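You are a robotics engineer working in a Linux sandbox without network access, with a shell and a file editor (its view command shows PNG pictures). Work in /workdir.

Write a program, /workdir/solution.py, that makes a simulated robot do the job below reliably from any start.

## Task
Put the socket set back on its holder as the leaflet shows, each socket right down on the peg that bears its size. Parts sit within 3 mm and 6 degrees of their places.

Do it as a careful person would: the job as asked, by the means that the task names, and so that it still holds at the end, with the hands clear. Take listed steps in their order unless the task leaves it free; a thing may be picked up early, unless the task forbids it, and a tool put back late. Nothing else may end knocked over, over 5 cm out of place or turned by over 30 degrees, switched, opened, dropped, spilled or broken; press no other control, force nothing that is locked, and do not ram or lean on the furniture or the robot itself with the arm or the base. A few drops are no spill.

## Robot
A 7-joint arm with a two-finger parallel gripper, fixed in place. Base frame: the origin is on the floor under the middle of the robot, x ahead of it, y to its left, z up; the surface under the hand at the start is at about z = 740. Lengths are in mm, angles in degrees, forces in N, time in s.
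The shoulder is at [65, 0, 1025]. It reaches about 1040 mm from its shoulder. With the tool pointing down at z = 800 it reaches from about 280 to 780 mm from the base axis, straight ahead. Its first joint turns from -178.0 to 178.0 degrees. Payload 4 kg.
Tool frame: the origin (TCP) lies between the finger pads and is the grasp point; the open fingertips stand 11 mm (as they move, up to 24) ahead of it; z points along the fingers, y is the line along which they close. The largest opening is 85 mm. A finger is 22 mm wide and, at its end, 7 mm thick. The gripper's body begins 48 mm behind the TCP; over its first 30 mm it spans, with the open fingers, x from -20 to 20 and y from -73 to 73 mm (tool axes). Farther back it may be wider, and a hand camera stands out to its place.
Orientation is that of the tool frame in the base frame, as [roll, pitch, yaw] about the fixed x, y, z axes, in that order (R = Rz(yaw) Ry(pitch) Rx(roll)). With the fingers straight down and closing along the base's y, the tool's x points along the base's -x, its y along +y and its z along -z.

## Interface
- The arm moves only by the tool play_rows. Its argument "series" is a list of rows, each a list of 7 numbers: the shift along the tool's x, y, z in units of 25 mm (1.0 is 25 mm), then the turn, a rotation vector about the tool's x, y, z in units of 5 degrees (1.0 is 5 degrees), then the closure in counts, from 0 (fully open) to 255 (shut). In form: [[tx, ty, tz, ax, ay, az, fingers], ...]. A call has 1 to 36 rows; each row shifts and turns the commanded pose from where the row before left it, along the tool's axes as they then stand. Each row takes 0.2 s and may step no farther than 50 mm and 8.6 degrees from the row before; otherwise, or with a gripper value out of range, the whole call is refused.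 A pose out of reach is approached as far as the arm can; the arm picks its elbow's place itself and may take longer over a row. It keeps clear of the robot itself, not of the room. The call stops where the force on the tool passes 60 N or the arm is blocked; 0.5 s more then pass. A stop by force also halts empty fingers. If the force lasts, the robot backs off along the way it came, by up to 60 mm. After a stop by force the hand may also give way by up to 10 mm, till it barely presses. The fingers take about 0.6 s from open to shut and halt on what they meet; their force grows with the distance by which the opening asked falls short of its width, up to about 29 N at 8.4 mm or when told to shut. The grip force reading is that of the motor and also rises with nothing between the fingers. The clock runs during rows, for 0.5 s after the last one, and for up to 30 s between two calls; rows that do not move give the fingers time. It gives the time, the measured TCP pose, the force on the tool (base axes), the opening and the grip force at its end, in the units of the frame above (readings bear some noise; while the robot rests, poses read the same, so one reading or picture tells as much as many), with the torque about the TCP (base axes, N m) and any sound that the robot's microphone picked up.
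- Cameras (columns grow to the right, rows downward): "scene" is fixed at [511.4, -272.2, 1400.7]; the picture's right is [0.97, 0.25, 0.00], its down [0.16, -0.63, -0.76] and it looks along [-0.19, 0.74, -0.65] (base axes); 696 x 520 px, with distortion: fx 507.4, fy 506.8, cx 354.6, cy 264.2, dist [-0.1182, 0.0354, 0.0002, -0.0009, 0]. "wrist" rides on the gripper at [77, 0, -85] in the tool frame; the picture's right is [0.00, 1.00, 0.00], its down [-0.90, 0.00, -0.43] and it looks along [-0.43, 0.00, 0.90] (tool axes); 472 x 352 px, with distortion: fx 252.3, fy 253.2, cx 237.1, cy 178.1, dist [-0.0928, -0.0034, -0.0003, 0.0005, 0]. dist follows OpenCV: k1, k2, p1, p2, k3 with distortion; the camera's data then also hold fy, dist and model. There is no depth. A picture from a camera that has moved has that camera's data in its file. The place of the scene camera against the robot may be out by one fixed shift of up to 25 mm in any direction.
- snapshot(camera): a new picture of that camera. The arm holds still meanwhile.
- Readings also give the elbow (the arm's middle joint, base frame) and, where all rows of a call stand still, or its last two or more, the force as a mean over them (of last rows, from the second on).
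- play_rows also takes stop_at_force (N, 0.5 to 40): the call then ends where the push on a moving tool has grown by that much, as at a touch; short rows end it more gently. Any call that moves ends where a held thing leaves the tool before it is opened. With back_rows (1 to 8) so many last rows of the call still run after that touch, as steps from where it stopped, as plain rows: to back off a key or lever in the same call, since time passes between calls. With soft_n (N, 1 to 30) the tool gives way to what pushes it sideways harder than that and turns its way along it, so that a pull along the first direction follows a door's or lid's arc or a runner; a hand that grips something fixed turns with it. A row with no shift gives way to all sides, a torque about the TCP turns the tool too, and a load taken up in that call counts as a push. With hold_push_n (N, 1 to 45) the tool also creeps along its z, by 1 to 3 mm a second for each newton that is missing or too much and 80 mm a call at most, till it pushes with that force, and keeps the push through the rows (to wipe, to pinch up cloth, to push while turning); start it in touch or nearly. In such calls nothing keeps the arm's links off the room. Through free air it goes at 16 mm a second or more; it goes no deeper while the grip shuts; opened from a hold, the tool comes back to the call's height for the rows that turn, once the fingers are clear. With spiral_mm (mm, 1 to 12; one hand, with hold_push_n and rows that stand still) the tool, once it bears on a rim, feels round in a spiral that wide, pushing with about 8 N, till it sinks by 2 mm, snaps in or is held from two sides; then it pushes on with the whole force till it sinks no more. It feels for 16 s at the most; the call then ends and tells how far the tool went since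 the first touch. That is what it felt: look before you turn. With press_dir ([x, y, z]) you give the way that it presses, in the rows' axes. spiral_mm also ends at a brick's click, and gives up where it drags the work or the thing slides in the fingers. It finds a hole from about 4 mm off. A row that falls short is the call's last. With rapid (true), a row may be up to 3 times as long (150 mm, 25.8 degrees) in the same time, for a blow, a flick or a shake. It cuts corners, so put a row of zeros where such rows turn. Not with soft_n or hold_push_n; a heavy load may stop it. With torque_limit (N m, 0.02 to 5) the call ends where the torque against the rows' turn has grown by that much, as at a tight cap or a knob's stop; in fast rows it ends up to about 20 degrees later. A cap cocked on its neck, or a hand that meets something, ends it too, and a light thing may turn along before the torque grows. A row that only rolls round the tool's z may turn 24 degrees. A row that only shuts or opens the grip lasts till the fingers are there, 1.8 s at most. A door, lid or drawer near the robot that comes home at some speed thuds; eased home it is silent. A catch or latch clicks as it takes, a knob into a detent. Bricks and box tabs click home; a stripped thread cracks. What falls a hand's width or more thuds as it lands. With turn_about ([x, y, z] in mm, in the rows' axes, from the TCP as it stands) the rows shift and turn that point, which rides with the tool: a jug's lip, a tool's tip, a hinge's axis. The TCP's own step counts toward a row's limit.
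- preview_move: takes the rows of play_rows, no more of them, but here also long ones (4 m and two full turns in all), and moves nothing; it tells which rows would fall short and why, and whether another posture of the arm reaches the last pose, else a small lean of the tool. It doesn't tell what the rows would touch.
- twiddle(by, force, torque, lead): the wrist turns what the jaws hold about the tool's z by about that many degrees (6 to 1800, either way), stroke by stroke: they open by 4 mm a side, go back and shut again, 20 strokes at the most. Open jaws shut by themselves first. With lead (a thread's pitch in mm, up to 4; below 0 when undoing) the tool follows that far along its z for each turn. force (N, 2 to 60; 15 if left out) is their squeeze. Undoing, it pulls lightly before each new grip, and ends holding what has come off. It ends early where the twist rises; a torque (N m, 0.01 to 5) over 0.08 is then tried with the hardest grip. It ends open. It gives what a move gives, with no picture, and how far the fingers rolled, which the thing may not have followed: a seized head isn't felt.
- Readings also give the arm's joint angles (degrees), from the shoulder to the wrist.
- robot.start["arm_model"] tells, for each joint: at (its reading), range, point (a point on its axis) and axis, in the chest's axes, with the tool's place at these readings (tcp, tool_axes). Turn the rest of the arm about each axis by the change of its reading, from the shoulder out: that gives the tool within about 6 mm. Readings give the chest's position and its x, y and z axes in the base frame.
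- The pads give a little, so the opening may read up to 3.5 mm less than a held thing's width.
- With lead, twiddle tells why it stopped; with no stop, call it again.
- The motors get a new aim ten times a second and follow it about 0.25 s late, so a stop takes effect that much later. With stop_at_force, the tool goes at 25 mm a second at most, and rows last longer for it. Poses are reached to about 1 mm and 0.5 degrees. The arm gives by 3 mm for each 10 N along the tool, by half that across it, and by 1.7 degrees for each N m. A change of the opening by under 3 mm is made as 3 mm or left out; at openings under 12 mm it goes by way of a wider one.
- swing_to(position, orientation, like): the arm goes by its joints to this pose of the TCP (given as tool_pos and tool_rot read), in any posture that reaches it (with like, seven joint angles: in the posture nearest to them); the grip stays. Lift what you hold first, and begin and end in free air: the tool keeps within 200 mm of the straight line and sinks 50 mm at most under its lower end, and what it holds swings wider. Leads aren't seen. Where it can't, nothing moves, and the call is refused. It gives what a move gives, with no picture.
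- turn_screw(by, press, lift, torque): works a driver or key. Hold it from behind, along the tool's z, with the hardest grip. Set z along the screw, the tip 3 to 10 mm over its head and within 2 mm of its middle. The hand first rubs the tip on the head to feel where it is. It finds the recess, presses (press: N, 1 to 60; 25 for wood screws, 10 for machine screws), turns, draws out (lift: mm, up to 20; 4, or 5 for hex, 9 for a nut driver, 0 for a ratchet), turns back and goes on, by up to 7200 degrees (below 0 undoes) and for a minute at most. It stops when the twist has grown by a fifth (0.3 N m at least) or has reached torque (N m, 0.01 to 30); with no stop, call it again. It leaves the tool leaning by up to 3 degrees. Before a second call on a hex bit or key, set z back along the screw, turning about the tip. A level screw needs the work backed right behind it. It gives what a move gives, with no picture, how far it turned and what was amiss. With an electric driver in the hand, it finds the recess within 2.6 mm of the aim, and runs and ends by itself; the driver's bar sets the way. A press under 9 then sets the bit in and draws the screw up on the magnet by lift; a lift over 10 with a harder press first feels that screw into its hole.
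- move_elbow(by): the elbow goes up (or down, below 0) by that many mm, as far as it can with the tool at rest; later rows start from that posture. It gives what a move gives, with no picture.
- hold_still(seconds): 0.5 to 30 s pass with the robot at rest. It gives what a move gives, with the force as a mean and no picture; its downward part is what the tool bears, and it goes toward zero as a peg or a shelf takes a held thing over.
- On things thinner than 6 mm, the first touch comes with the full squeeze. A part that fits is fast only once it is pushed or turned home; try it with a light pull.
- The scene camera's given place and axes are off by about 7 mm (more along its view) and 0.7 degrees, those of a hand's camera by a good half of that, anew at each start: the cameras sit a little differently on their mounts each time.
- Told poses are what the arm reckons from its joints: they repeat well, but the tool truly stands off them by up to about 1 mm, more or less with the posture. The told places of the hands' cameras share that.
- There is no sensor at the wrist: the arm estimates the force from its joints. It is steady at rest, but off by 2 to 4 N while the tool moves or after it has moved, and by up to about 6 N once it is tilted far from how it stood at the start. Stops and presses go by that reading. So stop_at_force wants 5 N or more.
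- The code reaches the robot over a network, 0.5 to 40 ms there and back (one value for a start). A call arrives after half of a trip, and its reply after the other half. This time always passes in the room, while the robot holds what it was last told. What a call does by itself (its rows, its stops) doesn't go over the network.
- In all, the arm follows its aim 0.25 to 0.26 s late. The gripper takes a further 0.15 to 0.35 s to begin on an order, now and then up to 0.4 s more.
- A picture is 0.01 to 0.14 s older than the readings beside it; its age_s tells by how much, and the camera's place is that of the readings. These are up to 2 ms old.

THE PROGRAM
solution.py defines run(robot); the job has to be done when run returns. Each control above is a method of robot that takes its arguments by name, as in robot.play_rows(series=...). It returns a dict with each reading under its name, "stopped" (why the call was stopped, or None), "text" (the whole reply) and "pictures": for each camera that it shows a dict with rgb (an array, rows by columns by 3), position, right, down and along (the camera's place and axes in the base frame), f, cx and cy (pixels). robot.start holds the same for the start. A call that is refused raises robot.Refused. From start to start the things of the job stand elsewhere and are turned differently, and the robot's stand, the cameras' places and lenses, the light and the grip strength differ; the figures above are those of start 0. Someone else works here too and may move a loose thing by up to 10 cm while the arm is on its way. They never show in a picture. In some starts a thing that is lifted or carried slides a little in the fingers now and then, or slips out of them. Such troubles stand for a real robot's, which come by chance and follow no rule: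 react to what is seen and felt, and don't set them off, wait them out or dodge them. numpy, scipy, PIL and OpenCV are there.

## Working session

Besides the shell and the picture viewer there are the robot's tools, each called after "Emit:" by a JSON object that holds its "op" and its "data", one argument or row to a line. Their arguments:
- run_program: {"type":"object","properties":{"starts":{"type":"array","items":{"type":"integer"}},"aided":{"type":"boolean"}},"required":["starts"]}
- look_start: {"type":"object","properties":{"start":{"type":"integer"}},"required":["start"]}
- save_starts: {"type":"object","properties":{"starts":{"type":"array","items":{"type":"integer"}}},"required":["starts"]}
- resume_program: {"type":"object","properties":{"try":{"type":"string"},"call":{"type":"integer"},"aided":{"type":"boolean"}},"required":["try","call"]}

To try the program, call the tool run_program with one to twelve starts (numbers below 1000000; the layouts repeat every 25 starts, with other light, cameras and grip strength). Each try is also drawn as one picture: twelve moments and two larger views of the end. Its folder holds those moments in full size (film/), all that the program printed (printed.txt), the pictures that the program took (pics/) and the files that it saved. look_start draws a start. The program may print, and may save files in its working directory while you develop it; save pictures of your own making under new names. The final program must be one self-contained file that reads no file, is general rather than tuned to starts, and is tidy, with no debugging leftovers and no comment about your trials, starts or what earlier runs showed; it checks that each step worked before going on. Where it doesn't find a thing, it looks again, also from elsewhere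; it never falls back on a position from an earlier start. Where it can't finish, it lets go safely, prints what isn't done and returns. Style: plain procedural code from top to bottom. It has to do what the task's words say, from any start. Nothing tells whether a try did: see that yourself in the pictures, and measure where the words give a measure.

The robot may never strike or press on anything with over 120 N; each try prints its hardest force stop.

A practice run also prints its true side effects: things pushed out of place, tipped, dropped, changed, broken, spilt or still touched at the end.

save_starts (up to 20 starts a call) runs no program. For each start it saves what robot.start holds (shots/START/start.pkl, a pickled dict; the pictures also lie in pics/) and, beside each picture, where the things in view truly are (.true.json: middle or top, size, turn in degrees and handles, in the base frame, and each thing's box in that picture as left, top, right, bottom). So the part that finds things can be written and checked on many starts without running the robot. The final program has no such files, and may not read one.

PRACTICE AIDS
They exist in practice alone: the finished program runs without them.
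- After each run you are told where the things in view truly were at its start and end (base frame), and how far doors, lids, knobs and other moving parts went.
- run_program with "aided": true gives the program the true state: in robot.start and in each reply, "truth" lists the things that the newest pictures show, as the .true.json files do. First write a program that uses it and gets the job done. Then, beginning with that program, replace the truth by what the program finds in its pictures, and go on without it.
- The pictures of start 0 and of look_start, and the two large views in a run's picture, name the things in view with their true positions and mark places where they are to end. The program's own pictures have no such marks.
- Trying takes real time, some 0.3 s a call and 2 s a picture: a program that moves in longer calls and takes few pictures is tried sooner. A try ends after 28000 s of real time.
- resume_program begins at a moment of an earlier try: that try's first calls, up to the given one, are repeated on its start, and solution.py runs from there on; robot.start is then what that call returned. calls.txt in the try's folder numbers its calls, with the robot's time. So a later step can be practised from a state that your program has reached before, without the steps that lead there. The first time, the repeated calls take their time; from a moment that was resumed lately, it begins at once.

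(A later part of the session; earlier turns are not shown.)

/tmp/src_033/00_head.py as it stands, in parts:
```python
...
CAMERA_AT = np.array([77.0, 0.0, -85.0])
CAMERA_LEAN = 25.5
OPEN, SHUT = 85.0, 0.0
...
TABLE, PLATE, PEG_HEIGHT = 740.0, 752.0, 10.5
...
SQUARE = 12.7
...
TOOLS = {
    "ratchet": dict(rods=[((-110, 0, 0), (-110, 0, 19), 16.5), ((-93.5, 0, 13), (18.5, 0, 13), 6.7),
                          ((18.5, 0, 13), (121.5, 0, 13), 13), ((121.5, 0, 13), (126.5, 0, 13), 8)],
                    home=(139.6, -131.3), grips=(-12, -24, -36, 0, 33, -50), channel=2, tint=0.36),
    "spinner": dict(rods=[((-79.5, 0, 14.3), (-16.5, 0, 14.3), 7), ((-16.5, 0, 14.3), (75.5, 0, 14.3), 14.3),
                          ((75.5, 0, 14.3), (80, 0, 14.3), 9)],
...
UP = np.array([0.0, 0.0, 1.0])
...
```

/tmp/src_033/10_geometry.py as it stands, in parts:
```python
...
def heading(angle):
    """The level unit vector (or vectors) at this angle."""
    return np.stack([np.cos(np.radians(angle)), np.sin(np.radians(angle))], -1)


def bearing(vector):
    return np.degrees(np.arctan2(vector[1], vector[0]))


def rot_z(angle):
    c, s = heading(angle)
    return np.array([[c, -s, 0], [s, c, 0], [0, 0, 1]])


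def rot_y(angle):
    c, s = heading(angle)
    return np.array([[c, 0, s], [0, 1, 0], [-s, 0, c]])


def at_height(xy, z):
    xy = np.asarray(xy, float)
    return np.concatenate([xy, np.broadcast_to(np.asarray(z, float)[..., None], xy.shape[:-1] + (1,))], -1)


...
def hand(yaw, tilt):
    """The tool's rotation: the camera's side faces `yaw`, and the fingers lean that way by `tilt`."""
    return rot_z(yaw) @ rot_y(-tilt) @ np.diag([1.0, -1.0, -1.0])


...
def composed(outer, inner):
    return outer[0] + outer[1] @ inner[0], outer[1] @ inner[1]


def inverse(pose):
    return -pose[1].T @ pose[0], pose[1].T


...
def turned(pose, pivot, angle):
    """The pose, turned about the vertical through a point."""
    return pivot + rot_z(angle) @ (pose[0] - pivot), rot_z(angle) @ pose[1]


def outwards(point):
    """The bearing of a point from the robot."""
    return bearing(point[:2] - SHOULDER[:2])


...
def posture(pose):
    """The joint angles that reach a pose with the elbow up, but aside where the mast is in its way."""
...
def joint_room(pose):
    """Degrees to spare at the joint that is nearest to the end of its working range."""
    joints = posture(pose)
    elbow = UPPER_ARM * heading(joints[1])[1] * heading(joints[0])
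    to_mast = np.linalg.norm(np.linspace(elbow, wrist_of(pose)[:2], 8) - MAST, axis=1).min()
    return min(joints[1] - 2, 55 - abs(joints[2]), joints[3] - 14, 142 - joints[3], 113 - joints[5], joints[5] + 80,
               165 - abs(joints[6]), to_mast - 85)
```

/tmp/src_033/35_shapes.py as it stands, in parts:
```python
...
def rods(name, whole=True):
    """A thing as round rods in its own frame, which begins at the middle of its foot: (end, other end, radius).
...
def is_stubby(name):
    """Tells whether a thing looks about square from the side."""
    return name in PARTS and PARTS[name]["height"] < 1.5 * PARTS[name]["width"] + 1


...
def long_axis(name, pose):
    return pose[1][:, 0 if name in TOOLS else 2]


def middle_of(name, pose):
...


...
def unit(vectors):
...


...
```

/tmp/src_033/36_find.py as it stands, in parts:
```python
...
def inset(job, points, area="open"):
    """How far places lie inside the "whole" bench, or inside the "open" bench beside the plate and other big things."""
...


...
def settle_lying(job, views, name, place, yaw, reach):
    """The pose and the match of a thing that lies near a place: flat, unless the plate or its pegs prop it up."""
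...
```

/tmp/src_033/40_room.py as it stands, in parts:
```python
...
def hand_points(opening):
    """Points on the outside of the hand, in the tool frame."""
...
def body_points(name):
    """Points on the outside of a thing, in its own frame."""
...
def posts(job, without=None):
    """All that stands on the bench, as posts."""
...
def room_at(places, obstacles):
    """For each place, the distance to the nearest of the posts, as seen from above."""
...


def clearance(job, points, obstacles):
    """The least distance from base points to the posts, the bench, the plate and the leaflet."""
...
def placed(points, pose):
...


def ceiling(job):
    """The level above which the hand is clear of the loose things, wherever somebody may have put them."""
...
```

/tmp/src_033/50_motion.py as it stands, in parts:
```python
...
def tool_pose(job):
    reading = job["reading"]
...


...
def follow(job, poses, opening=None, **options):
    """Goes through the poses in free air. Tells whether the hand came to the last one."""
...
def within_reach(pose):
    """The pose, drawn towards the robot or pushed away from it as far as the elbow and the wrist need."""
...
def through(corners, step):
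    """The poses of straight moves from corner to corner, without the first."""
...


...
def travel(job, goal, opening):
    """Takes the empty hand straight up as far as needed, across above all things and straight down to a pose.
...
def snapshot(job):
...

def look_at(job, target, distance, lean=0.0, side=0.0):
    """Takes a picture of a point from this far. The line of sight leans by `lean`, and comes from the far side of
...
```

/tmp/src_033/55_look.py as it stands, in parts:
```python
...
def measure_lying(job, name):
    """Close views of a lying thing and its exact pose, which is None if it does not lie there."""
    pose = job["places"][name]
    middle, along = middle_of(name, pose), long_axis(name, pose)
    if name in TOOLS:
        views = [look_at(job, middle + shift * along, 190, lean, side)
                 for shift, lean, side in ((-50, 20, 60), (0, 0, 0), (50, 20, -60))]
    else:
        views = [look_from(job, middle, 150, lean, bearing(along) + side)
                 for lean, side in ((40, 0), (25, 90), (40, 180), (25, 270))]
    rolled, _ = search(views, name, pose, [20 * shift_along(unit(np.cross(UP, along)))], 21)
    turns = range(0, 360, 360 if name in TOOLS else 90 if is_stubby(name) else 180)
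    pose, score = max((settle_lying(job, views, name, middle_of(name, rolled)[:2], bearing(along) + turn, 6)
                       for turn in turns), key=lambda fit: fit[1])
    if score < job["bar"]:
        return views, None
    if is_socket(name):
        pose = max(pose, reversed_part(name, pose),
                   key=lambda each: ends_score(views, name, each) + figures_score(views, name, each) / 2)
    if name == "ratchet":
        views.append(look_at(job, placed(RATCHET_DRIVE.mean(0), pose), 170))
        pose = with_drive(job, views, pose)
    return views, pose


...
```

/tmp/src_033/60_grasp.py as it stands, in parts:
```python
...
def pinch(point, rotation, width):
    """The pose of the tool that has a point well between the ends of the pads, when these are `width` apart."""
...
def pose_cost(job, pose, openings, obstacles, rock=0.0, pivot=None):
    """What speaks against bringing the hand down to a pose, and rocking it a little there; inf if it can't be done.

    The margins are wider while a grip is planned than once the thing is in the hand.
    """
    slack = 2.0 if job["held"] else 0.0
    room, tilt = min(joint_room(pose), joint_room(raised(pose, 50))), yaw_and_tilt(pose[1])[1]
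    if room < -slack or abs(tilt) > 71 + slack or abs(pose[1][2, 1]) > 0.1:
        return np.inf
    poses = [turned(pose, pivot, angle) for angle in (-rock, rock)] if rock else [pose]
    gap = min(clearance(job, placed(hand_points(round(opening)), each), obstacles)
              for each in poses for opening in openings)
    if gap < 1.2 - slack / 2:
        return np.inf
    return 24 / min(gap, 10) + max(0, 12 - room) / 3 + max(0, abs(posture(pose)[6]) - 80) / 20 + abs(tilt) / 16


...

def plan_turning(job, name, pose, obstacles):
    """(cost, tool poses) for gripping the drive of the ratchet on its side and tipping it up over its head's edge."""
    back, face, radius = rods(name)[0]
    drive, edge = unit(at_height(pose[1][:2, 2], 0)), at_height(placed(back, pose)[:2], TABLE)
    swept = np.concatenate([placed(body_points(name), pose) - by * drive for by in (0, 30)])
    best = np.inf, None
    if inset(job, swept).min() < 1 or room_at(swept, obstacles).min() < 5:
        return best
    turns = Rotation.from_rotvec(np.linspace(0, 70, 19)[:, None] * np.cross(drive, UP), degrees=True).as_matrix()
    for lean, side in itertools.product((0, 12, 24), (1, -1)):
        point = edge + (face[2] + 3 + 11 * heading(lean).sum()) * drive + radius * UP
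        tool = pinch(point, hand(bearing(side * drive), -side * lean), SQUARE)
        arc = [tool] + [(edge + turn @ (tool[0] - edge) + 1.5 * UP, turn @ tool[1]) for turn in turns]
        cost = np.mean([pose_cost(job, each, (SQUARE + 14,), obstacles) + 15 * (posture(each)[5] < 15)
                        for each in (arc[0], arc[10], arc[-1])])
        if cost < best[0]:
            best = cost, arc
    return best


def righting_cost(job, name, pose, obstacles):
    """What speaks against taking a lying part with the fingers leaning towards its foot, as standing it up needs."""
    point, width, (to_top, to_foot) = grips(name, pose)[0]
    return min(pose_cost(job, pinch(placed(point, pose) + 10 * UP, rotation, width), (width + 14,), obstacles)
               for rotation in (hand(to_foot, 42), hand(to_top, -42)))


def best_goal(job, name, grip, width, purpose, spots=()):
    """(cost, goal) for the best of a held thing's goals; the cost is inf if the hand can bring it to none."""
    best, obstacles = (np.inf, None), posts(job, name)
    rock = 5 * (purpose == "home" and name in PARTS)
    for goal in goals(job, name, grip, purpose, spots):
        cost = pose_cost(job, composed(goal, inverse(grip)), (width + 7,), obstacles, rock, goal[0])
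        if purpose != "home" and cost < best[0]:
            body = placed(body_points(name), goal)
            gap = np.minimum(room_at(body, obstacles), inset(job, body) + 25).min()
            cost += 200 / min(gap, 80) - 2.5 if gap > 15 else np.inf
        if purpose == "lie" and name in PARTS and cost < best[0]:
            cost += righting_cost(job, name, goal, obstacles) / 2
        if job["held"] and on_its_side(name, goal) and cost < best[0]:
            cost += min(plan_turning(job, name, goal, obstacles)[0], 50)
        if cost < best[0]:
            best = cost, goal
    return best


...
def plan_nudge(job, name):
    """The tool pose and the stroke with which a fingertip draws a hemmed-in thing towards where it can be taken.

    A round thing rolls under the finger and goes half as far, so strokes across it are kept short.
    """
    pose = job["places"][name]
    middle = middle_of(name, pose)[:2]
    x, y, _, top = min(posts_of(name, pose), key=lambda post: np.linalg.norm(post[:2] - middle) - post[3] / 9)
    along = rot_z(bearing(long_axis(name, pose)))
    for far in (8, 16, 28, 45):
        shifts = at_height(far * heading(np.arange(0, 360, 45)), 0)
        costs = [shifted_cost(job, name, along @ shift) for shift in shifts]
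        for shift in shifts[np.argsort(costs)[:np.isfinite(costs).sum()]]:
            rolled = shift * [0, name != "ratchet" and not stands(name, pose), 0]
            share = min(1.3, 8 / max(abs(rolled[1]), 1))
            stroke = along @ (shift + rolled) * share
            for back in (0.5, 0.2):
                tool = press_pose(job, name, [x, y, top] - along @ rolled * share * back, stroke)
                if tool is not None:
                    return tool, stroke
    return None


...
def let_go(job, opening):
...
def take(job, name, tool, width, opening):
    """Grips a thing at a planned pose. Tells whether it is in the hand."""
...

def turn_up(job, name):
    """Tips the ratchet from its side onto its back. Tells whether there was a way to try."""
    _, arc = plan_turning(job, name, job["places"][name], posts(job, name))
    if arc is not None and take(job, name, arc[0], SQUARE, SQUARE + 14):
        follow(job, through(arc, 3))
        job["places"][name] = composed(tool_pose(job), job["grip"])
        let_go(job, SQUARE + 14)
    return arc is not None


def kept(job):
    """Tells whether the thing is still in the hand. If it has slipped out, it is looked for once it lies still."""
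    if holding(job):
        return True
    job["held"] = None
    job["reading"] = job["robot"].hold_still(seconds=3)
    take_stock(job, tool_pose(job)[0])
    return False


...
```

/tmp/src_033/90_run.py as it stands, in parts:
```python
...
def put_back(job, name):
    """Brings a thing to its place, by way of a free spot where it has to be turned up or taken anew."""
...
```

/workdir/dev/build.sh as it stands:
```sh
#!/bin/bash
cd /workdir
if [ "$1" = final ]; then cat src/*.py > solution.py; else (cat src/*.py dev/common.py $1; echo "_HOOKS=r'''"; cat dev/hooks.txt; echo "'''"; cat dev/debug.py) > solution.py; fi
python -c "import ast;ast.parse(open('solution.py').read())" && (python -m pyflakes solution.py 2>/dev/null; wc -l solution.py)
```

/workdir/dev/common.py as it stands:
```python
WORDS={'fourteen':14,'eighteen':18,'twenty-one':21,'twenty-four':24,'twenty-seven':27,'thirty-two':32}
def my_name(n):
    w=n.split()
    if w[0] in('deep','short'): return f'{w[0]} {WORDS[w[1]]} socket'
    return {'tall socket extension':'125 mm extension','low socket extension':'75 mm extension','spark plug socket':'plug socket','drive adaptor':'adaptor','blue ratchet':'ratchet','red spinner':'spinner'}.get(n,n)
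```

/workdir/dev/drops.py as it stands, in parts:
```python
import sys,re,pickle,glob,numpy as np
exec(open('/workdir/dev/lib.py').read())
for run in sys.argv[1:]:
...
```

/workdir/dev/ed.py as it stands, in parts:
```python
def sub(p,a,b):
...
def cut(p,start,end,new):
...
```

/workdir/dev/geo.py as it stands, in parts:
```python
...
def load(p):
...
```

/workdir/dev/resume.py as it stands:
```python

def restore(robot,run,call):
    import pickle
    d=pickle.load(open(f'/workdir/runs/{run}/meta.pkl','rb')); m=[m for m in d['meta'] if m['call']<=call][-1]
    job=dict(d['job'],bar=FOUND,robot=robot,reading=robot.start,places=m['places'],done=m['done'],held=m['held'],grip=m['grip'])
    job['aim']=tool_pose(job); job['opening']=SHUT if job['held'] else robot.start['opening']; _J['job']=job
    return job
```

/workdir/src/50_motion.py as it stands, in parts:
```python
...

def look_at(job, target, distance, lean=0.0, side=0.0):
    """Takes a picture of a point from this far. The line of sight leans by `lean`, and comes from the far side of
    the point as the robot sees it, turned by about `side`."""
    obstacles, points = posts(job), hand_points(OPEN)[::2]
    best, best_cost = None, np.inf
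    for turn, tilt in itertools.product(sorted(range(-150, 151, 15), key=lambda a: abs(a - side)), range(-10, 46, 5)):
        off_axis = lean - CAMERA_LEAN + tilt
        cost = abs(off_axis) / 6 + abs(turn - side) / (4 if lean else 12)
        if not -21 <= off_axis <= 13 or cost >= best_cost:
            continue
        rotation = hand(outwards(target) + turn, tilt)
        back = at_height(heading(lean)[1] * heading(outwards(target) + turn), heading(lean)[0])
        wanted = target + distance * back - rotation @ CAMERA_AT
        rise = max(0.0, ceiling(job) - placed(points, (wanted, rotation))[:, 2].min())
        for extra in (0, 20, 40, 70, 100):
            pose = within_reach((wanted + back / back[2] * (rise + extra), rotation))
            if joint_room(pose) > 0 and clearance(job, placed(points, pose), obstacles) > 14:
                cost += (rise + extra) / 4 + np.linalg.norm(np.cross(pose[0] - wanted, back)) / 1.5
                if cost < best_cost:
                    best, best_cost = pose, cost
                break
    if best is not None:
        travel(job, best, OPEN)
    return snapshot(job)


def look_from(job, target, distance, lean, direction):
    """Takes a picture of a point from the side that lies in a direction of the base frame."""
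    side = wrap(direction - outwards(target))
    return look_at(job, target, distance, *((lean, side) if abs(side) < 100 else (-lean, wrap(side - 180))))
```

```bash
cd /workdir; cat > /tmp/e1.py <<'EOF'
import sys; sys.path.insert(0,'/workdir/dev')
from ed import *
cut('55_look.py','def look_at(job','def look_from','''def look_at(job, target, distance, lean=0.0, side=0.0):
    """Takes a picture of a point from this far. The line of sight leans by `lean`, and comes from the far side of
    the point as the robot sees it, turned by about `side`. A close view that is out of reach leans less."""
    obstacles, points = posts(job), hand_points(OPEN)[::2]
    best, best_cost = None, np.inf
    turns = sorted(range(-150, 151, 15), key=lambda turn: abs(turn - side))
    for less, turn, tilt in itertools.product((0, 20, 40, 60) if distance < 200 else (0,), turns, range(-10, 46, 5)):
        off_axis = lean - less - CAMERA_LEAN + tilt
        cost = less + abs(off_axis) / 6 + abs(turn - side) / (4 if lean else 12)
        if not -21 <= off_axis <= 13 or cost >= best_cost:
            continue
        rotation = hand(outwards(target) + turn, tilt)
        back = rot_z(outwards(target) + turn) @ rot_y(lean - less) @ UP
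        wanted = target + distance * back - rotation @ CAMERA_AT
        rise = max(0.0, ceiling(job) - placed(points, (wanted, rotation))[:, 2].min())
        for extra in (0, 20, 40, 70, 100):
            pose = within_reach((wanted + back / back[2] * (rise + extra), rotation))
            if joint_room(pose) > 0 and clearance(job, placed(points, pose), obstacles) > 14:
                cost += (rise + extra) / 4 + np.linalg.norm(np.cross(pose[0] - wanted, back)) / 1.5
                if cost < best_cost:
                    best, best_cost = pose, cost
                break
    if best is not None:
        travel(job, best, OPEN)
    return snapshot(job)


''')
sub('55_look.py','''    turns = range(0, 360, 360 if name in TOOLS else 90 if is_stubby(name) else 180)
    pose, score = max((settle_lying(job, views, name, middle_of(name, rolled)[:2], bearing(along) + turn, 6)
                       for turn in turns), key=lambda fit: fit[1])
''','''    pivot = placed(np.mean(rods(name)[-2][:2], 0), rolled) if name in TOOLS else middle_of(name, rolled)
    guesses = [turned(rolled, pivot, turn) for turn in range(0, 360, 90 if is_stubby(name) else 180)]
    pose, score = max((settle_lying(job, views, name, middle_of(name, guess)[:2], bearing(long_axis(name, guess)), 6)
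                       for guess in guesses), key=lambda fit: fit[1])
''')
sub('60_grasp.py','- post[3] / 9)','- 4 * post[3])')
sub('60_grasp.py',' or abs(tilt) > 71 + slack or abs(pose[1][2, 1]) > 0.1:',' or abs(tilt) > 71 + slack:')
sub('60_grasp.py','''        cost = pose_cost(job, composed(goal, inverse(grip)), (width + 7,), obstacles, rock, goal[0])
''','''        tool = composed(goal, inverse(grip))
        cost = pose_cost(job, tool, (width + 7,), obstacles, rock, goal[0]) if abs(tool[1][2, 1]) < 0.1 else np.inf
''')
cut('60_grasp.py','def plan_turning','def righting_cost','''def best_arc(job, tools, width, pivot, turn, obstacles):
    """(cost, tool poses) for the best of some grips from which to lift a thing slightly and turn it about a point."""
    turns = Rotation.from_rotvec(np.linspace(0, 1, 19)[:, None] * turn, degrees=True).as_matrix()
    best = np.inf, None
    for tool in tools:
        arc = [tool] + [(pivot + each @ (tool[0] - pivot) + 1.5 * UP, each @ tool[1]) for each in turns]
        cost = np.mean([pose_cost(job, each, (width + 14,), obstacles) + 15 * (posture(each)[5] < 15)
                        for each in (arc[0], arc[10], arc[-1])])
        if cost < best[0]:
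            best = cost, arc
    return best


def plan_tipping(job, name, pose, obstacles):
    """(cost, tool poses) for gripping the drive of the ratchet on its side and tipping it up over its head's edge."""
    back, face, radius = rods(name)[0]
    drive, edge = unit(at_height(pose[1][:2, 2], 0)), at_height(placed(back, pose)[:2], TABLE)
    swept = np.concatenate([placed(body_points(name), pose) - by * drive for by in (0, 30)])
    if inset(job, swept).min() < 1 or room_at(swept, obstacles).min() < 5:
        return np.inf, None
    tools = [pinch(edge + (face[2] + 3 + 11 * heading(lean).sum()) * drive + radius * UP,
                   hand(bearing(side * drive), -side * lean), SQUARE) for lean in (0, 12, 24) for side in (1, -1)]
    return best_arc(job, tools, SQUARE, edge, 70 * np.cross(drive, UP), obstacles)


def plan_rolling(job, name, pose, obstacles):
    """(cost, tool poses) for gripping the shaft of the ratchet that leans on its drive and rolling it off that."""
    end, other_end, radius = rods(name)[1]
    axis = unit(np.cross(pose[1][:, 2], UP))
    shaft = at_height(placed(0.4 * end + 0.6 * other_end, pose)[:2], TABLE + 15.5)
    tools = [pinch(shaft + 4 * UP, Rotation.from_rotvec(-12 * axis, degrees=True).as_matrix()
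                   @ hand(bearing(side * axis), 0), 2 * radius) for side in (1, -1)]
    return best_arc(job, tools, 2 * radius, shaft, 35 * axis, obstacles)


''')
sub('60_grasp.py','cost += min(plan_turning(','cost += min(plan_tipping(')
cut('60_grasp.py','def turn_up','def kept','''def turn_up(job, name):
    """Turns the ratchet from its side towards its back: by its drive, or by its shaft where the drive is too low to be
    gripped. Tells whether there was a way to try."""
    for planner, width in ((plan_tipping, SQUARE), (plan_rolling, 2 * rods(name)[1][2])):
        _, arc = planner(job, name, job["places"][name], posts(job, name))
        if arc is None:
            return planner is not plan_tipping
        if take(job, name, arc[0], width, width + 14):
            follow(job, through(arc, 3))
            job["places"][name] = composed(tool_pose(job), job["grip"])
            let_go(job, width + 14)
            break
    return True


''')
EOF
python /tmp/e1.py; awk 'length>120' src/*.py; grep -n "plan_turning" -r dev/*.py dev/hooks.txt; for r in 28 38 34; do grep -n "CALL\|INJECT\|turn_up\|with_drive\|put_back.*ratchet" runs/033_start$r/log.txt | cut -c1-150 | tail -32; echo; done
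```

```text
235:[1546|2444]   CALL play_rows 5 stopped in row 5: the force on the tool changed by as much as was asked; the commanded pose now lies on the row's l
237:[1547|2448] turn_up NUDGE TURN True q [56.0, 50.0, -3.0, 71.0, 27.0, 69.0, 62.0]
241:[1568|2479]   CALL play_rows 5 stopped in row 5: the force on the tool changed by as much as was asked; the commanded pose now lies on the row's l
243:[1569|2483] turn_up NUDGE TURN True q [56.0, 50.0, -2.0, 70.0, 26.0, 69.0, 62.0]
247:[1590|2514]   CALL play_rows 5 stopped in row 5: the force on the tool changed by as much as was asked; the commanded pose now lies on the row's l
248:[1591|2516]   CALL play_rows 4 stopped in row 3: the held thing left the tool; the commanded pose is now the measured one [-1.3, -0.9, 0.1] at [46
250:[1591|2517] turn_up NUDGE TURN True q [57.0, 53.0, -2.0, 72.0, 27.0, 65.0, 60.0]
254:[1612|2548]   CALL play_rows 5 stopped in row 5: the force on the tool changed by as much as was asked; the commanded pose now lies on the row's l
256:[1613|2552] turn_up NUDGE TURN True q [56.0, 50.0, -3.0, 70.0, 26.0, 69.0, 61.0]
260:[1635|2584]   CALL play_rows 5 stopped in row 5: the force on the tool changed by as much as was asked; the commanded pose now lies on the row's l
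262:[1636|2588] turn_up NUDGE TURN True q [56.0, 51.0, -2.0, 68.0, 25.0, 71.0, 62.0]
266:[1657|2619]   CALL play_rows 5 stopped in row 5: the force on the tool changed by as much as was asked; the commanded pose now lies on the row's l
268:[1658|2623] turn_up NUDGE TURN True q [56.0, 51.0, -1.0, 68.0, 25.0, 70.0, 61.0]
272:[1679|2654]   CALL play_rows 5 stopped in row 5: the force on the tool changed by as much as was asked; the commanded pose now lies on the row's l
274:[1680|2658] turn_up NUDGE TURN True q [56.0, 51.0, -2.0, 68.0, 26.0, 71.0, 61.0]
278:[1701|2689]   CALL play_rows 5 stopped in row 5: the force on the tool changed by as much as was asked; the commanded pose now lies on the row's l
280:[1702|2693] turn_up NUDGE TURN True q [56.0, 51.0, -1.0, 68.0, 25.0, 71.0, 61.0]
284:[1718|2718] turn_up NUDGE TURN False q [41.0, 10.0, -2.0, 123.0, 1.0, 22.0, -1.0]
293:[1758|2786] turn_up NUDGE TURN True q [-11.0, 82.0, -47.0, 60.0, -28.0, 57.0, 114.0]
303:[1813|2873] put_back ratchet True
306:[1828|2894] CALL ROUND 0 ratchet
319:[1885|3000] INJECT ratchet at uv [-21.0, -189.0] z 816
333:[2007|3201] put_back ratchet True
335:[2007|3201] CALL ROUND 0 spinner
346:[2062|3304] INJECT spinner at uv [-47.0, -231.0] z 812
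360:[2182|3509] CALL ROUND 1 ratchet
373:[2235|3602] INJECT ratchet at uv [-70.0, -183.0] z 799
387:[2357|3799] put_back ratchet True
389:[2357|3799] CALL ROUND 1 spinner
400:[2413|3907]   CALL play_rows 23 None [-2.2, -0.5, -1.0] at [382.0, 144.0, 810.0] open 36.0 ['heard: thud']
401:[2414|3913] INJECT spinner at uv [57.0, -208.0] z 810
415:[2542|4145] CALL ALL ROUNDS DONE

392:[2292|3392] INJECT ratchet at uv [46.0, -193.0] z 823
400:[2382|3552] turn_up NUDGE TURN False q [50.0, 4.0, -7.0, 130.0, 36.0, 34.0, -77.0]
408:[2417|3609]   CALL play_rows 5 stopped in row 5: the force on the tool changed by as much as was asked; the commanded pose now lies on the row's l
410:[2418|3612] turn_up NUDGE TURN True q [55.0, 50.0, -4.0, 66.0, 16.0, 66.0, 74.0]
414:[2439|3641]   CALL play_rows 5 stopped in row 5: the force on the tool changed by as much as was asked; the commanded pose now lies on the row's l
416:[2440|3644] turn_up NUDGE TURN True q [56.0, 50.0, -3.0, 66.0, 15.0, 67.0, 74.0]
420:[2461|3674]   CALL play_rows 5 stopped in row 5: the force on the tool changed by as much as was asked; the commanded pose now lies on the row's l
422:[2462|3677] turn_up NUDGE TURN True q [56.0, 50.0, -3.0, 65.0, 15.0, 68.0, 75.0]
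426:[2483|3706]   CALL play_rows 5 stopped in row 5: the force on the tool changed by as much as was asked; the commanded pose now lies on the row's l
427:[2484|3708]   CALL play_rows 4 stopped in row 3: the held thing left the tool; the commanded pose is now the measured one [-0.3, -2.0, -3.7] at [4
429:[2484|3709] turn_up NUDGE TURN True q [56.0, 53.0, -2.0, 67.0, 15.0, 63.0, 74.0]
433:[2506|3740]   CALL play_rows 5 stopped in row 5: the force on the tool changed by as much as was asked; the commanded pose now lies on the row's l
435:[2507|3744] turn_up NUDGE TURN True q [63.0, 54.0, 2.0, 62.0, 22.0, 72.0, -114.0]
439:[2532|3786]   CALL play_rows 5 stopped in row 5: the force on the tool changed by as much as was asked; the commanded pose now lies on the row's l
441:[2533|3790] turn_up NUDGE TURN True q [63.0, 54.0, 3.0, 62.0, 22.0, 72.0, -114.0]
445:[2558|3832]   CALL play_rows 5 stopped in row 5: the force on the tool changed by as much as was asked; the commanded pose now lies on the row's l
447:[2559|3836] turn_up NUDGE TURN True q [63.0, 54.0, 2.0, 62.0, 23.0, 72.0, -114.0]
451:[2584|3877]   CALL play_rows 5 stopped in row 5: the force on the tool changed by as much as was asked; the commanded pose now lies on the row's l
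453:[2585|3881] turn_up NUDGE TURN True q [63.0, 54.0, 3.0, 61.0, 22.0, 73.0, -114.0]
457:[2610|3924]   CALL play_rows 5 stopped in row 5: the force on the tool changed by as much as was asked; the commanded pose now lies on the row's l
459:[2611|3927] turn_up NUDGE TURN True q [63.0, 54.0, 2.0, 62.0, 22.0, 72.0, -114.0]
463:[2636|3970]   CALL play_rows 5 stopped in row 5: the force on the tool changed by as much as was asked; the commanded pose now lies on the row's l
465:[2637|3973] turn_up NUDGE TURN True q [63.0, 54.0, 2.0, 62.0, 22.0, 72.0, -114.0]
469:[2662|4015]   CALL play_rows 5 stopped in row 5: the force on the tool changed by as much as was asked; the commanded pose now lies on the row's l
471:[2663|4019] turn_up NUDGE TURN True q [63.0, 54.0, 2.0, 61.0, 22.0, 73.0, -114.0]
475:[2688|4061]   CALL play_rows 5 stopped in row 5: the force on the tool changed by as much as was asked; the commanded pose now lies on the row's l
477:[2689|4064] turn_up NUDGE TURN True q [63.0, 54.0, 3.0, 62.0, 22.0, 73.0, -114.0]
481:[2714|4106]   CALL play_rows 5 stopped in row 5: the force on the tool changed by as much as was asked; the commanded pose now lies on the row's l
483:[2715|4110] turn_up NUDGE TURN True q [63.0, 54.0, 2.0, 62.0, 22.0, 73.0, -114.0]
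487:[2740|4151]   CALL play_rows 5 stopped in row 5: the force on the tool changed by as much as was asked; the commanded pose now lies on the row's l
489:[2741|4155] turn_up NUDGE TURN True q [62.0, 54.0, 1.0, 61.0, 23.0, 73.0, -115.0]
490:[2741|4155] put_back ratchet False

168:[970|1290] INJECT ratchet at uv [177.0, -185.0] z 811
177:[1055|1432] turn_up NUDGE TURN False q [41.0, 4.0, -6.0, 130.0, -34.0, 33.0, 75.0]
186:[1094|1503] turn_up NUDGE TURN True q [2.0, 87.0, -34.0, 31.0, -28.0, 96.0, 117.0]
196:[1145|1574] put_back ratchet True
202:[1171|1626] INJECT spinner at uv [108.0, -263.0] z 807
217:[1298|1825] CALL ROUND 0 ratchet
230:[1353|1917] INJECT ratchet at uv [323.0, -215.0] z 814
239:[1446|2087] turn_up NUDGE TURN False q [-9.0, 4.0, 6.0, 139.0, -40.0, 58.0, 138.0]
245:[1481|2160] turn_up NUDGE TURN False q [-11.0, 4.0, 4.0, 140.0, -40.0, 58.0, 138.0]
251:[1515|2230] turn_up NUDGE TURN False q [-12.0, 4.0, 3.0, 140.0, -40.0, 57.0, 139.0]
316:[1819|2688] put_back ratchet False
Traceback (most recent call last):
  File "/tmp/e1.py", line 3, in <module>
    cut('55_look.py','def look_at(job','def look_from','''def look_at(job, target, distance, lean=0.0, side=0.0):
    ~~~^^^^^^^^^^^^^^^^^^^^^^^^^^^^^^^^^^^^^^^^^^^^^^^^^^^^^^^^^^^^^^^^^^^^^^^^^^^^^^^^^^^^^^^^^^^^^^^^^^^^^^^^^^
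  File "/workdir/dev/ed.py", line 4, in cut
    p='/workdir/src/'+p; s=open(p).read(); i=s.index(start); j=s.index(end,i) if end else len(s); open(p,'w').write(s[:i]+new+s[j:])
                                             ~~~~~~~^^^^^^^
ValueError: substring not found
```

```bash
cd /workdir; grep -n "^def look_at" src/*.py; sed -i "s/cut('55_look.py','def look_at(job'/cut('50_motion.py','def look_at(job'/" /tmp/e1.py; python /tmp/e1.py; awk 'length>120' src/*.py; sed -n 222,240p runs/033_start28/log.txt | cut -c1-220; cat dev/hooks.txt | head -40; cat dev/debug.py | head -80
```

```text
src/50_motion.py:241:def look_at(job, target, distance, lean=0.0, side=0.0):
[1493|2359] take True opening 13.9 q [8.0, 36.0, -1.0, 114.0, 2.0, 31.0, 80.0]
[1498|2370] bear_down 5 left 4.3 xy [0.0, -0.5] tilt -3 held
[1500|2373] set_down lie q [52.0, 39.0, 14.0, 98.0, -12.0, 47.0, 10.0]
[1513|2394] ROLL black 0.00 -> 0.09 roll 90
[1513|2394] measure_lying ratchet off home [-244.6, -56.6] z 753.0 yaw -47.2
[1513|2394] measure ratchet 4 views [393.0, 316.0, 753.0] axis -137/0 
[1524|2409]   CALL play_rows 5 stopped in row 5: the force on the tool changed by as much as was asked; the commanded pose now lies on the row's line, as far along as the tool got [-1.4, -1.0, 3.1] at [454.0, 413.0, 782.
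[1525|2412]   CALL play_rows 4 stopped in row 3: the held thing left the tool; the commanded pose is now the measured one [-1.5, -1.3, 0.0] at [454.0, 412.0, 817.0] open 27.2 []
[1525|2412] take False opening 27.2 q [58.0, 52.0, -1.0, 73.0, 27.0, 64.0, 60.0]
[1525|2412] turn_up NUDGE TURN True q [58.0, 52.0, -1.0, 73.0, 27.0, 64.0, 60.0]
[1537|2432] ROLL black 0.00 -> 0.11 roll 90
[1537|2432] measure_lying ratchet off home [-243.7, -55.4] z 753.0 yaw -48.0
[1537|2432] measure ratchet 4 views [395.0, 315.0, 753.0] axis -138/0 
[1546|2444]   CALL play_rows 5 stopped in row 5: the force on the tool changed by as much as was asked; the commanded pose now lies on the row's line, as far along as the tool got [-3.3, -0.8, 2.4] at [457.0, 411.0, 782.
[1547|2448] take False opening 26.5 q [56.0, 50.0, -3.0, 71.0, 27.0, 69.0, 62.0]
[1547|2448] turn_up NUDGE TURN True q [56.0, 50.0, -3.0, 71.0, 27.0, 69.0, 62.0]
[1559|2467] ROLL black 0.00 -> 0.09 roll 90
[1559|2467] measure_lying ratchet off home [-242.6, -54.1] z 753.0 yaw -49.0
[1559|2467] measure ratchet 4 views [396.0, 314.0, 753.0] axis -139/0 
def _pp(n,p): return f"{_f(middle_of(n,p),0)} axis {bearing(long_axis(n,p)):.0f}/{np.degrees(np.arcsin(long_axis(n,p)[2].clip(-1,1))):.0f}"
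_wrap('survey',lambda j,a,k,r:f"{r} holder {_f(j['holder'],2)} mount {_f(j['mount'],2)} missing {[n for n in ORDER if n not in j['places']]}")
def _fm(job,views,fallen):
    miss=[n for n in ORDER if n not in job['places']]; _fm0(job,views,fallen)
    if fallen:
        for n in miss: log('  FIND',n,_pp(n,job['places'][n]) if n in job['places'] else 'NONE','true',_tr(n))
_fm0,find_missing=find_missing,_fm
_wrap('measure',lambda j,a,k,r:f"{a[0]} {len(r[0])} views "+('NONE' if r[1] is None else _pp(a[0],r[1])+' '+_err(a[0],r[1])))
_wrap('measure_lying',lambda j,a,k,r:f"{a[0]} off home {_f(into_frame(j['holder'],r[1][0])-TOOLS[a[0]]['home'])} z {r[1][0][2]:.1f} yaw {wrap(bearing(r[1][1][:,0])-j['holder'][2]):.1f}" if a[0] in TOOLS and r[1] else None)
_wrap('plan_grasp',lambda j,a,k,r:a[1]+' '+('NONE' if r is None else f"tilt {yaw_and_tilt(r[0][1])[1]:.0f} q {_f(posture(r[0])[3:],0)} width {r[1]} open {r[2]} gap {clearance(j,placed(hand_points(round(r[2])),r[0]),posts(j,a[0])):.1f}"))
_wrap('take',lambda j,a,k,r:f"{r} opening {j['reading']['opening']} q {_f(j['reading']['joint angles'],0)}")
_wrap('seen_in_hand',lambda j,a,k,r:f"{r:.1f} "+_err(j['held'],composed(tool_pose(j),j['grip'])))
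_wrap('bear_down',lambda j,a,k,r:f"{a[1]} left {r:.1f} xy {_f((tool_pose(j)[0]-a[0][0])[:2])} tilt {yaw_and_tilt(a[0][1])[1]:.0f} {'held' if j['held'] else 'tips'}")
_wrap('push_home',lambda j,a,k,r:(snapshot(j),f"{a[0]} {r} "+_err(a[0],j['places'][a[0]]))[1])
_wrap('set_down',lambda j,a,k,r:f"{a[0]} q {_f(j['reading']['joint angles'],0)}")
_wrap('put_back',lambda j,a,k,r:f"{a[0]} {r}\n")
_wrap('travel',lambda j,a,k,r:None if r else f"TRAVEL FAILED goal {_f(posture(a[0]),0)} q {_f(j['reading']['joint angles'],0)}")
_wrap('take_stock',lambda j,a,k,r:'done')
_wrap('check_holder',lambda j,a,k,r:f"not done {[n for n in ORDER if n not in j['done']]}")
_wrap('haul',lambda j,a,k,r:None if r else f"HAUL FAILED goal {_f(posture(a[0]),0)} q {_f(j['reading']['joint angles'],0)}")
_wrap('plan_nudge',lambda j,a,k,r:f"NUDGE {a[0]} "+('NONE' if r is None else f"stroke {_f(r[1])} yaw,tilt {_f(yaw_and_tilt(r[0][1]),0)}"))

_wrap('swing',lambda j,a,k,r:None if r else f"SWING FAILED like {_f(a[0],0)} q {_f(j['reading']['joint angles'],0)}")
_wrap('carry',lambda j,a,k,r:None if r else f"CARRY FAILED uv {_f(into_frame(j['holder'],tool_pose(j)[0]),0)}")
_wd0=with_drive
def with_drive(job,views,pose):
    r=_wd0(job,views,pose); log(f"ROLL black {blackness(job,views,placed(RATCHET_DRIVE,pose)):.2f} -> {blackness(job,views,placed(RATCHET_DRIVE,r)):.2f} roll {bearing([r[1][2,2],r[1][2,1]]):.0f}"); return r
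_wrap('turn_up',lambda j,a,k,r:f"NUDGE TURN {r} q {_f(j['reading']['joint angles'],0)}")

# ---- development logging (not part of the final program)
import time as _time, pickle as _pickle
_LOG=open('log.txt','w'); _T={}; _J={}; _N=[0,0]; _META=[]; _ALL={}
def log(*a):
    j=_J.get('job'); print(f"[{_N[0]}|{j['reading']['t'] if j else 0:.0f}]",*a,file=_LOG,flush=True)
def _f(x,n=1): return np.round(np.asarray(x,float),n).tolist()
class _Robot:
    def __init__(s,r): s.r=r; s.start=r.start; s.Refused=r.Refused
    def __getattr__(s,k):
        f=getattr(s.r,k)
        def g(**kw):
            try: r=f(**kw)
            except s.Refused as e: log("  REFUSED",k,str(e)[:150]); raise
            _N[0]+=1; j=_J.get('job')
            if k=='snapshot':
                _N[1]+=1; _T.clear(); _T.update({my_name(t['name']):t for t in r.get('truth') or []}); _ALL.update(_T)
                if j and kw['camera']=='wrist':
                    _META.append(dict(call=_N[0],truth=dict(_T),cam={a:b for a,b in r['pictures']['wrist'].items() if a!='rgb'},reading={a:b for a,b in j['reading'].items() if a not in('pictures','truth')},held=j['held'],grip=j.get('grip'),places=dict(j['places']),done=set(j['done'])))
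            elif r.get('stopped') or 'sound' in r['text'].lower() or 'heard' in r['text'].lower(): log('  CALL',k,len(kw.get('series',[])),r.get('stopped'),_f(r['ft_force']),'at',_f(r['tool_pos'],0),'open',r['opening'],[l for l in r['text'].split('\n') if 'sound' in l.lower() or 'heard' in l.lower()])
            return r
        return g
def _true(name):
    t=_T.get(name)
    return t and (np.array(t['centre']),t['yaw'],t['tilt'])
def _mid(name,pose): return pose[0]+pose[1][:,2]*(PARTS[name]['height']/2 if name in PARTS else {'ratchet':18,'spinner':13}[name])
def _err(name,pose):
    t=_true(name)
    if not t: return ''
    return f"true-est {_f(t[0]-_mid(name,pose))} yaw {wrap(t[1]-bearing(pose[1][:,0]),90):.0f} tilt {t[2]}"
def _wrap(fn,after):
    if fn not in globals(): return
    orig=globals()[fn]
    def g(job,*a,**k):
        _J['job']=job; t=_time.time(); r=orig(job,*a,**k)
        try: m=after(job,a,k,r)
        except Exception as e: m=f'logerr {e!r}'
        if m is not None: log(fn,m)
        return r
    globals()[fn]=g
def _rel(job,g,g0):
    n=job['held']; p=grip_points(n)[0][0]; return f"d {_f(placed(p,g)-placed(p,g0))} r {_f(Rotation.from_matrix(g[1]@g0[1].T).as_rotvec(degrees=True))}"
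def _tr(n): t=_ALL.get(n); return t and (t['centre'],t['yaw'],t['tilt'])
exec(_HOOKS)
_run=run
def run(robot):
    try: _run(_Robot(robot))
    finally:
        j=_J.get('job')
        if j: _pickle.dump(dict(meta=_META,job={k:v for k,v in j.items() if k not in('robot','reading')}),open('meta.pkl','wb'))
```

```bash
cd /workdir; sed -n '1498,1503p' runs/033_start28/calls.txt | cut -c1-120; grep -n "NONE" runs/033_start27/log.txt | head -3 | cut -c1-150; grep -B6 -m1 "NONE" runs/033_start27/log.txt | cut -c1-170; grep -m3 -A3 "FIND short 24" runs/033_start27/log.txt | cut -c1-170; sed -n 236,252p runs/033_start34/log.txt | cut -c1-150
```

```text
1498 2370.3 s play_rows
1499 2371.4 s play_rows
1500 2372.7 s play_rows
1501 2374.2 s play_rows
1502 2376.4 s swing_to
1503 2378.4 s swing_to
132:[788|1045] measure short 24 socket 2 views NONE
135:[852|1144] measure short 24 socket 2 views NONE
139:[915|1240] measure short 24 socket 2 views NONE
[754|1013] seen_in_hand 0.4 true-est [-0.7, 0.4, 0.3] yaw 0 tilt 0
[764|1021] bear_down 15 left -0.1 xy [-0.1, -0.8] tilt 0 held
[779|1035] bear_down 24 left -0.2 xy [0.1, -0.1] tilt 0 tips
[781|1036] push_home short 21 socket True true-est [-0.0, -1.0, 0.0] yaw -1 tilt 0
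[781|1036] put_back short 21 socket True

[788|1045] measure short 24 socket 2 views NONE
[847|1130]   FIND short 24 socket [301.0, 884.0, 759.0] axis 0/90 true ([300.0, 883.0, 759.0], 112.0, 0)
[847|1130] take_stock done
[852|1144] measure short 24 socket 2 views NONE
[863|1154]   REFUSED swing_to it found no way there; nothing moved
[910|1225]   FIND short 24 socket [301.0, 883.0, 759.0] axis 0/90 true ([300.0, 883.0, 759.0], 112.0, 0)
[910|1225] take_stock done
[915|1240] measure short 24 socket 2 views NONE
[974|1322]   FIND short 24 socket [301.0, 884.0, 759.0] axis 0/90 true ([300.0, 883.0, 759.0], 112.0, 0)
[974|1322] take_stock done
[980|1337] measure short 24 socket 2 views NONE
[1039|1424]   FIND short 24 socket [301.0, 883.0, 759.0] axis 0/90 true ([300.0, 883.0, 759.0], 112.0, 0)
[1435|2060] ROLL black 0.75 -> 0.95 roll -90
[1435|2060] measure_lying ratchet off home [256.3, -231.7] z 753.0 yaw 100.0
[1435|2060] measure ratchet 4 views [253.0, 137.0, 753.0] axis 55/0 
[1446|2087] turn_up NUDGE TURN False q [-9.0, 4.0, 6.0, 139.0, -40.0, 58.0, 138.0]
[1446|2087] plan_grasp lie tilt -10 q [138.0, 8.0, 21.0, 9.0] width 13.4 open 23.4 gap 7.1
[1455|2103] take False opening 22.7 q [38.0, 22.0, -0.0, 136.0, 6.0, 32.0, 12.0]
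[1474|2146] ROLL black 0.77 -> 0.89 roll -90
[1474|2146] measure_lying ratchet off home [256.9, -234.8] z 753.0 yaw 100.2
[1474|2146] measure ratchet 4 views [251.0, 134.0, 753.0] axis 55/0 
[1481|2160] turn_up NUDGE TURN False q [-11.0, 4.0, 4.0, 140.0, -40.0, 58.0, 138.0]
[1481|2160] plan_grasp lie tilt -20 q [131.0, 9.0, 33.0, 6.0] width 13.4 open 23.4 gap 5.7
[1490|2177] take False opening 22.7 q [40.0, 28.0, -1.0, 130.0, 8.0, 42.0, 8.0]
[1506|2210] ROLL black 0.71 -> 0.90 roll -90
[1506|2210] measure_lying ratchet off home [256.6, -231.2] z 753.0 yaw 100.4
[1506|2210] measure ratchet 4 views [253.0, 137.0, 753.0] axis 55/0 
[1515|2230] turn_up NUDGE TURN False q [-12.0, 4.0, 3.0, 140.0, -40.0, 57.0, 139.0]
[1515|2230] plan_grasp lie tilt 0 q [140.0, -0.0, 10.0, 17.0] width 26 open 38 gap 6.1
```

```bash
cd /workdir; cat dev/resume.py > /tmp/t1.py; cat >> /tmp/t1.py <<'EOF'

def run(robot):
    t=robot.start['t']
    rn,call,names=('033_start27',781,['short 24 socket']) if t<1200 else ('033_start28',1501,['ratchet'])
    job=restore(robot,rn,call)
    import pickle
    if t>1200:
        d=pickle.load(open(f'/workdir/runs/{rn}/meta.pkl','rb')); job['places']=[m for m in d['meta'] if m['call']>call][0]['places']; job['tried']=[]
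    job['opening']=OPEN
    for n in names: print(n,put_back(job,n))
EOF
dev/build.sh /tmp/t1.py
```

```text
2089 solution.py
```

Emit:
{"op": "resume_program", "data": {
  "try": "033_start27",
  "call": 781,
  "aided": true
}}

```text
start 27: the program ran to its end; ended at 1226 s after 149 calls; force stops 0; side effects: none; picture: runs/034_start27/film.png
truly, at the start (base frame, mm): deep fourteen socket middle [607.0, 351.0, 773.0], turned 137.0 degrees; short fourteen socket middle [698.0, 443.0, 759.0], turned -125.0 degrees; deep eighteen socket middle [44.0, 550.0, 773.0], turned 157.0 degrees; short eighteen socket middle [456.0, 317.0, 759.0], turned 118.0 degrees; deep twenty-one socket middle [576.0, 408.0, 773.0], turned -180.0 degrees; short twenty-one socket middle [488.0, 263.0, 759.0], turned -16.0 degrees; deep twenty-four socket middle [61.0, 694.0, 773.0], turned -134.0 degrees; short twenty-four socket middle [298.0, 801.0, 759.0], turned 111.0 degrees; deep twenty-seven socket middle [161.0, 642.0, 773.0], turned -42.0 degrees; short twenty-seven socket middle [412.0, 211.0, 759.0], turned -12.0 degrees; deep thirty-two socket middle [463.0, 146.0, 773.0], turned -86.0 degrees; short thirty-two socket middle [-24.0, 627.0, 759.0], turned -19.0 degrees; tall socket extension middle [113.0, 514.0, 803.0], turned -85.0 degrees; low socket extension middle [224.0, 240.0, 778.0], turned 165.0 degrees; spark plug socket middle [283.0, 678.0, 772.0], turned 59.0 degrees; drive adaptor middle [-22.0, 538.0, 760.0], turned 47.0 degrees
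truly, at the end (base frame, mm): deep fourteen socket middle [327.0, 579.0, 785.0], turned -46.0 degrees; short fourteen socket middle [280.0, 532.0, 771.0], turned 135.0 degrees; deep eighteen socket middle [353.0, 553.0, 785.0], turned -136.0 degrees; short eighteen socket middle [306.0, 506.0, 771.0], turned 135.0 degrees; deep twenty-one socket middle [382.0, 524.0, 785.0], turned -45.0 degrees; short twenty-one socket middle [335.0, 477.0, 771.0], turned -46.0 degrees; deep twenty-four socket middle [413.0, 492.0, 785.0], turned 137.0 degrees; short twenty-four socket middle [366.0, 446.0, 771.0], turned 136.0 degrees; deep twenty-seven socket middle [447.0, 458.0, 785.0], turned 135.0 degrees; short twenty-seven socket middle [412.0, 211.0, 759.0], turned -12.0 degrees; deep thirty-two socket middle [485.0, 420.0, 785.0], turned -44.0 degrees; tall socket extension middle [276.0, 629.0, 815.0], turned -46.0 degrees; low socket extension middle [302.0, 603.0, 790.0], turned -134.0 degrees; spark plug socket middle [229.0, 583.0, 784.0], turned -47.0 degrees; drive adaptor middle [255.0, 557.0, 772.0], turned -133.0 degrees; blue ratchet middle [209.0, 374.0, 758.0], turned -46.0 degrees
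short 24 socket True
```

Emit:
{"op": "resume_program", "data": {
  "try": "033_start28",
  "call": 1501,
  "aided": true
}}

```text
start 28: the program ran to its end; ended at 2633 s after 149 calls; force stops 0; side effects: none; picture: runs/035_start28/film.png
truly, at the start (base frame, mm): deep fourteen socket middle [641.0, -240.0, 773.0], turned 9.0 degrees; short fourteen socket middle [541.0, -243.0, 759.0], turned 37.0 degrees; deep eighteen socket middle [473.0, 268.0, 773.0], turned 71.0 degrees; short eighteen socket middle [541.0, -170.0, 759.0], turned 47.0 degrees; deep twenty-one socket middle [609.0, -171.0, 773.0], turned 159.0 degrees; short twenty-one socket middle [442.0, -153.0, 759.0], turned -110.0 degrees; deep twenty-four socket middle [385.0, 388.0, 773.0], turned -51.0 degrees; short twenty-four socket middle [651.0, 227.0, 759.0], turned -32.0 degrees; deep twenty-seven socket middle [581.0, 281.0, 773.0], turned -87.0 degrees; short twenty-seven socket middle [455.0, -236.0, 759.0], turned 147.0 degrees; deep thirty-two socket middle [329.0, -296.0, 773.0], turned 0.0 degrees; short thirty-two socket middle [312.0, 436.0, 759.0], turned 129.0 degrees; tall socket extension middle [319.0, 160.0, 803.0], turned -98.0 degrees; low socket extension middle [340.0, -136.0, 778.0], turned 31.0 degrees; spark plug socket middle [545.0, 364.0, 772.0], turned 102.0 degrees; drive adaptor middle [663.0, 123.0, 760.0], turned 7.0 degrees
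truly, at the end (base frame, mm): deep fourteen socket middle [590.0, 128.0, 785.0], turned 91.0 degrees; short fourteen socket middle [524.0, 128.0, 771.0], turned 90.0 degrees; deep eighteen socket middle [590.0, 92.0, 785.0], turned -89.0 degrees; short eighteen socket middle [524.0, 92.0, 771.0], turned 179.0 degrees; deep twenty-one socket middle [590.0, 51.0, 785.0], turned 93.0 degrees; short twenty-one socket middle [524.0, 51.0, 771.0], turned -90.0 degrees; deep twenty-four socket middle [590.0, 7.0, 785.0], turned -89.0 degrees; short twenty-four socket middle [524.0, 6.0, 771.0], turned -177.0 degrees; deep twenty-seven socket middle [590.0, -42.0, 785.0], turned 90.0 degrees; short twenty-seven socket middle [524.0, -42.0, 771.0], turned -88.0 degrees; deep thirty-two socket middle [590.0, -96.0, 785.0], turned -89.0 degrees; short thirty-two socket middle [524.0, -96.0, 771.0], turned 89.0 degrees; tall socket extension middle [590.0, 200.0, 815.0], turned -89.0 degrees; low socket extension middle [590.0, 163.0, 790.0], turned -1.0 degrees; spark plug socket middle [524.0, 200.0, 784.0], turned 92.0 degrees; drive adaptor middle [524.0, 163.0, 772.0], turned -91.0 degrees
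ratchet True
```

```bash
cd /workdir; cut -c1-190 runs/034_start27/log.txt | head -30; echo; cut -c1-190 runs/035_start28/log.txt | head -70
```

```text
[6|1044] measure short 24 socket 2 views NONE
[64|1126]   FIND short 24 socket [301.0, 883.0, 759.0] axis 0/90 true ([300.0, 883.0, 759.0], 112.0, 0)
[64|1126] take_stock done
[76|1145] measure short 24 socket 4 views [300.0, 883.0, 759.0] axis 0/90 true-est [-0.4, 0.3, 0.0] yaw 1 tilt 0
[83|1156] plan_grasp home tilt 42 q [36.0, 2.0, 26.0, -3.0] width 34.0 open 48.0 gap 10.9
[88|1165] take True opening 33.5 q [75.0, 76.0, -0.0, 36.0, 3.0, 26.0, -3.0]
[89|1165] seen_in_hand 0.1 true-est [-0.4, 0.3, 0.0] yaw -0 tilt 0
[120|1196] seen_in_hand 0.0 true-est [-0.2, -0.3, -0.2] yaw 0 tilt 0
[132|1208] bear_down 15 left 0.2 xy [-0.6, 0.2] tilt 42 held
[147|1225] bear_down 24 left -0.3 xy [0.1, -0.6] tilt 0 tips
[149|1226] push_home short 24 socket True true-est [-0.7, -0.3, 0.0] yaw 1 tilt 0
[149|1226] put_back short 24 socket True


[12|2393] ROLL black 0.00 -> 0.12 roll 90
[12|2393] measure_lying ratchet off home [-246.3, -55.1] z 753.0 yaw -47.1
[12|2393] measure ratchet 4 views [395.0, 318.0, 753.0] axis -137/0 
[21|2406]   CALL play_rows 5 stopped in row 5: the force on the tool changed by as much as was asked; the commanded pose now lies on the row's line, as far along as the tool got [-1.3, -0.3,
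[22|2409] take False opening 27.2 q [57.0, 50.0, -2.0, 70.0, 26.0, 69.0, 62.0]
[29|2420] take True opening 13.6 q [52.0, 45.0, 1.0, 97.0, 17.0, 41.0, -22.0]
[32|2428] turn_up NUDGE TURN True q [11.0, 47.0, -29.0, 93.0, -3.0, 48.0, 12.0]
[48|2459] ROLL black 0.33 -> 0.33 roll 0
[48|2459] measure_lying ratchet off home [-160.7, -167.7] z 740.0 yaw 132.5
[48|2459] measure ratchet 4 views [291.0, 223.0, 753.0] axis 43/0 
[57|2478] plan_grasp home tilt 0 q [132.0, 0.0, 16.0, -1.0] width 13.4 open 25.4 gap 6.4
[66|2494] take False opening 24.8 q [43.0, 24.0, -1.0, 130.0, 1.0, 25.0, -2.0]
[82|2526] ROLL black 0.30 -> 0.96 roll 90
[82|2526] measure_lying ratchet off home [-246.4, -54.7] z 753.0 yaw -47.6
[82|2526] measure ratchet 4 views [395.0, 318.0, 753.0] axis -138/0 
[92|2541] take True opening 12.9 q [58.0, 57.0, -0.0, 73.0, 27.0, 60.0, 58.0]
[96|2552] turn_up NUDGE TURN True q [2.0, 68.0, -42.0, 64.0, -6.0, 70.0, 109.0]
[109|2572] ROLL black 1.00 -> 1.00 roll 0
[109|2572] measure_lying ratchet off home [-235.6, -41.1] z 740.0 yaw -47.9
[109|2572] measure ratchet 4 views [418.0, 297.0, 753.0] axis -138/0 
[113|2576] plan_grasp home tilt 0 q [100.0, -0.0, 37.0, 2.0] width 13.4 open 25.4 gap 6.4
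[118|2585] take True opening 13.6 q [39.0, 43.0, -1.0, 100.0, 1.0, 37.0, 2.0]
[128|2599] bear_down 8 left 0.1 xy [0.2, -0.6] tilt -0 held
[142|2620] ROLL black 1.00 -> 1.00 roll 0
[142|2620] measure_lying ratchet off home [0.7, 0.6] z 752.0 yaw 0.0
[142|2620] measure ratchet 4 views [459.0, 61.0, 765.0] axis -90/0 
[149|2633] put_back ratchet True
```

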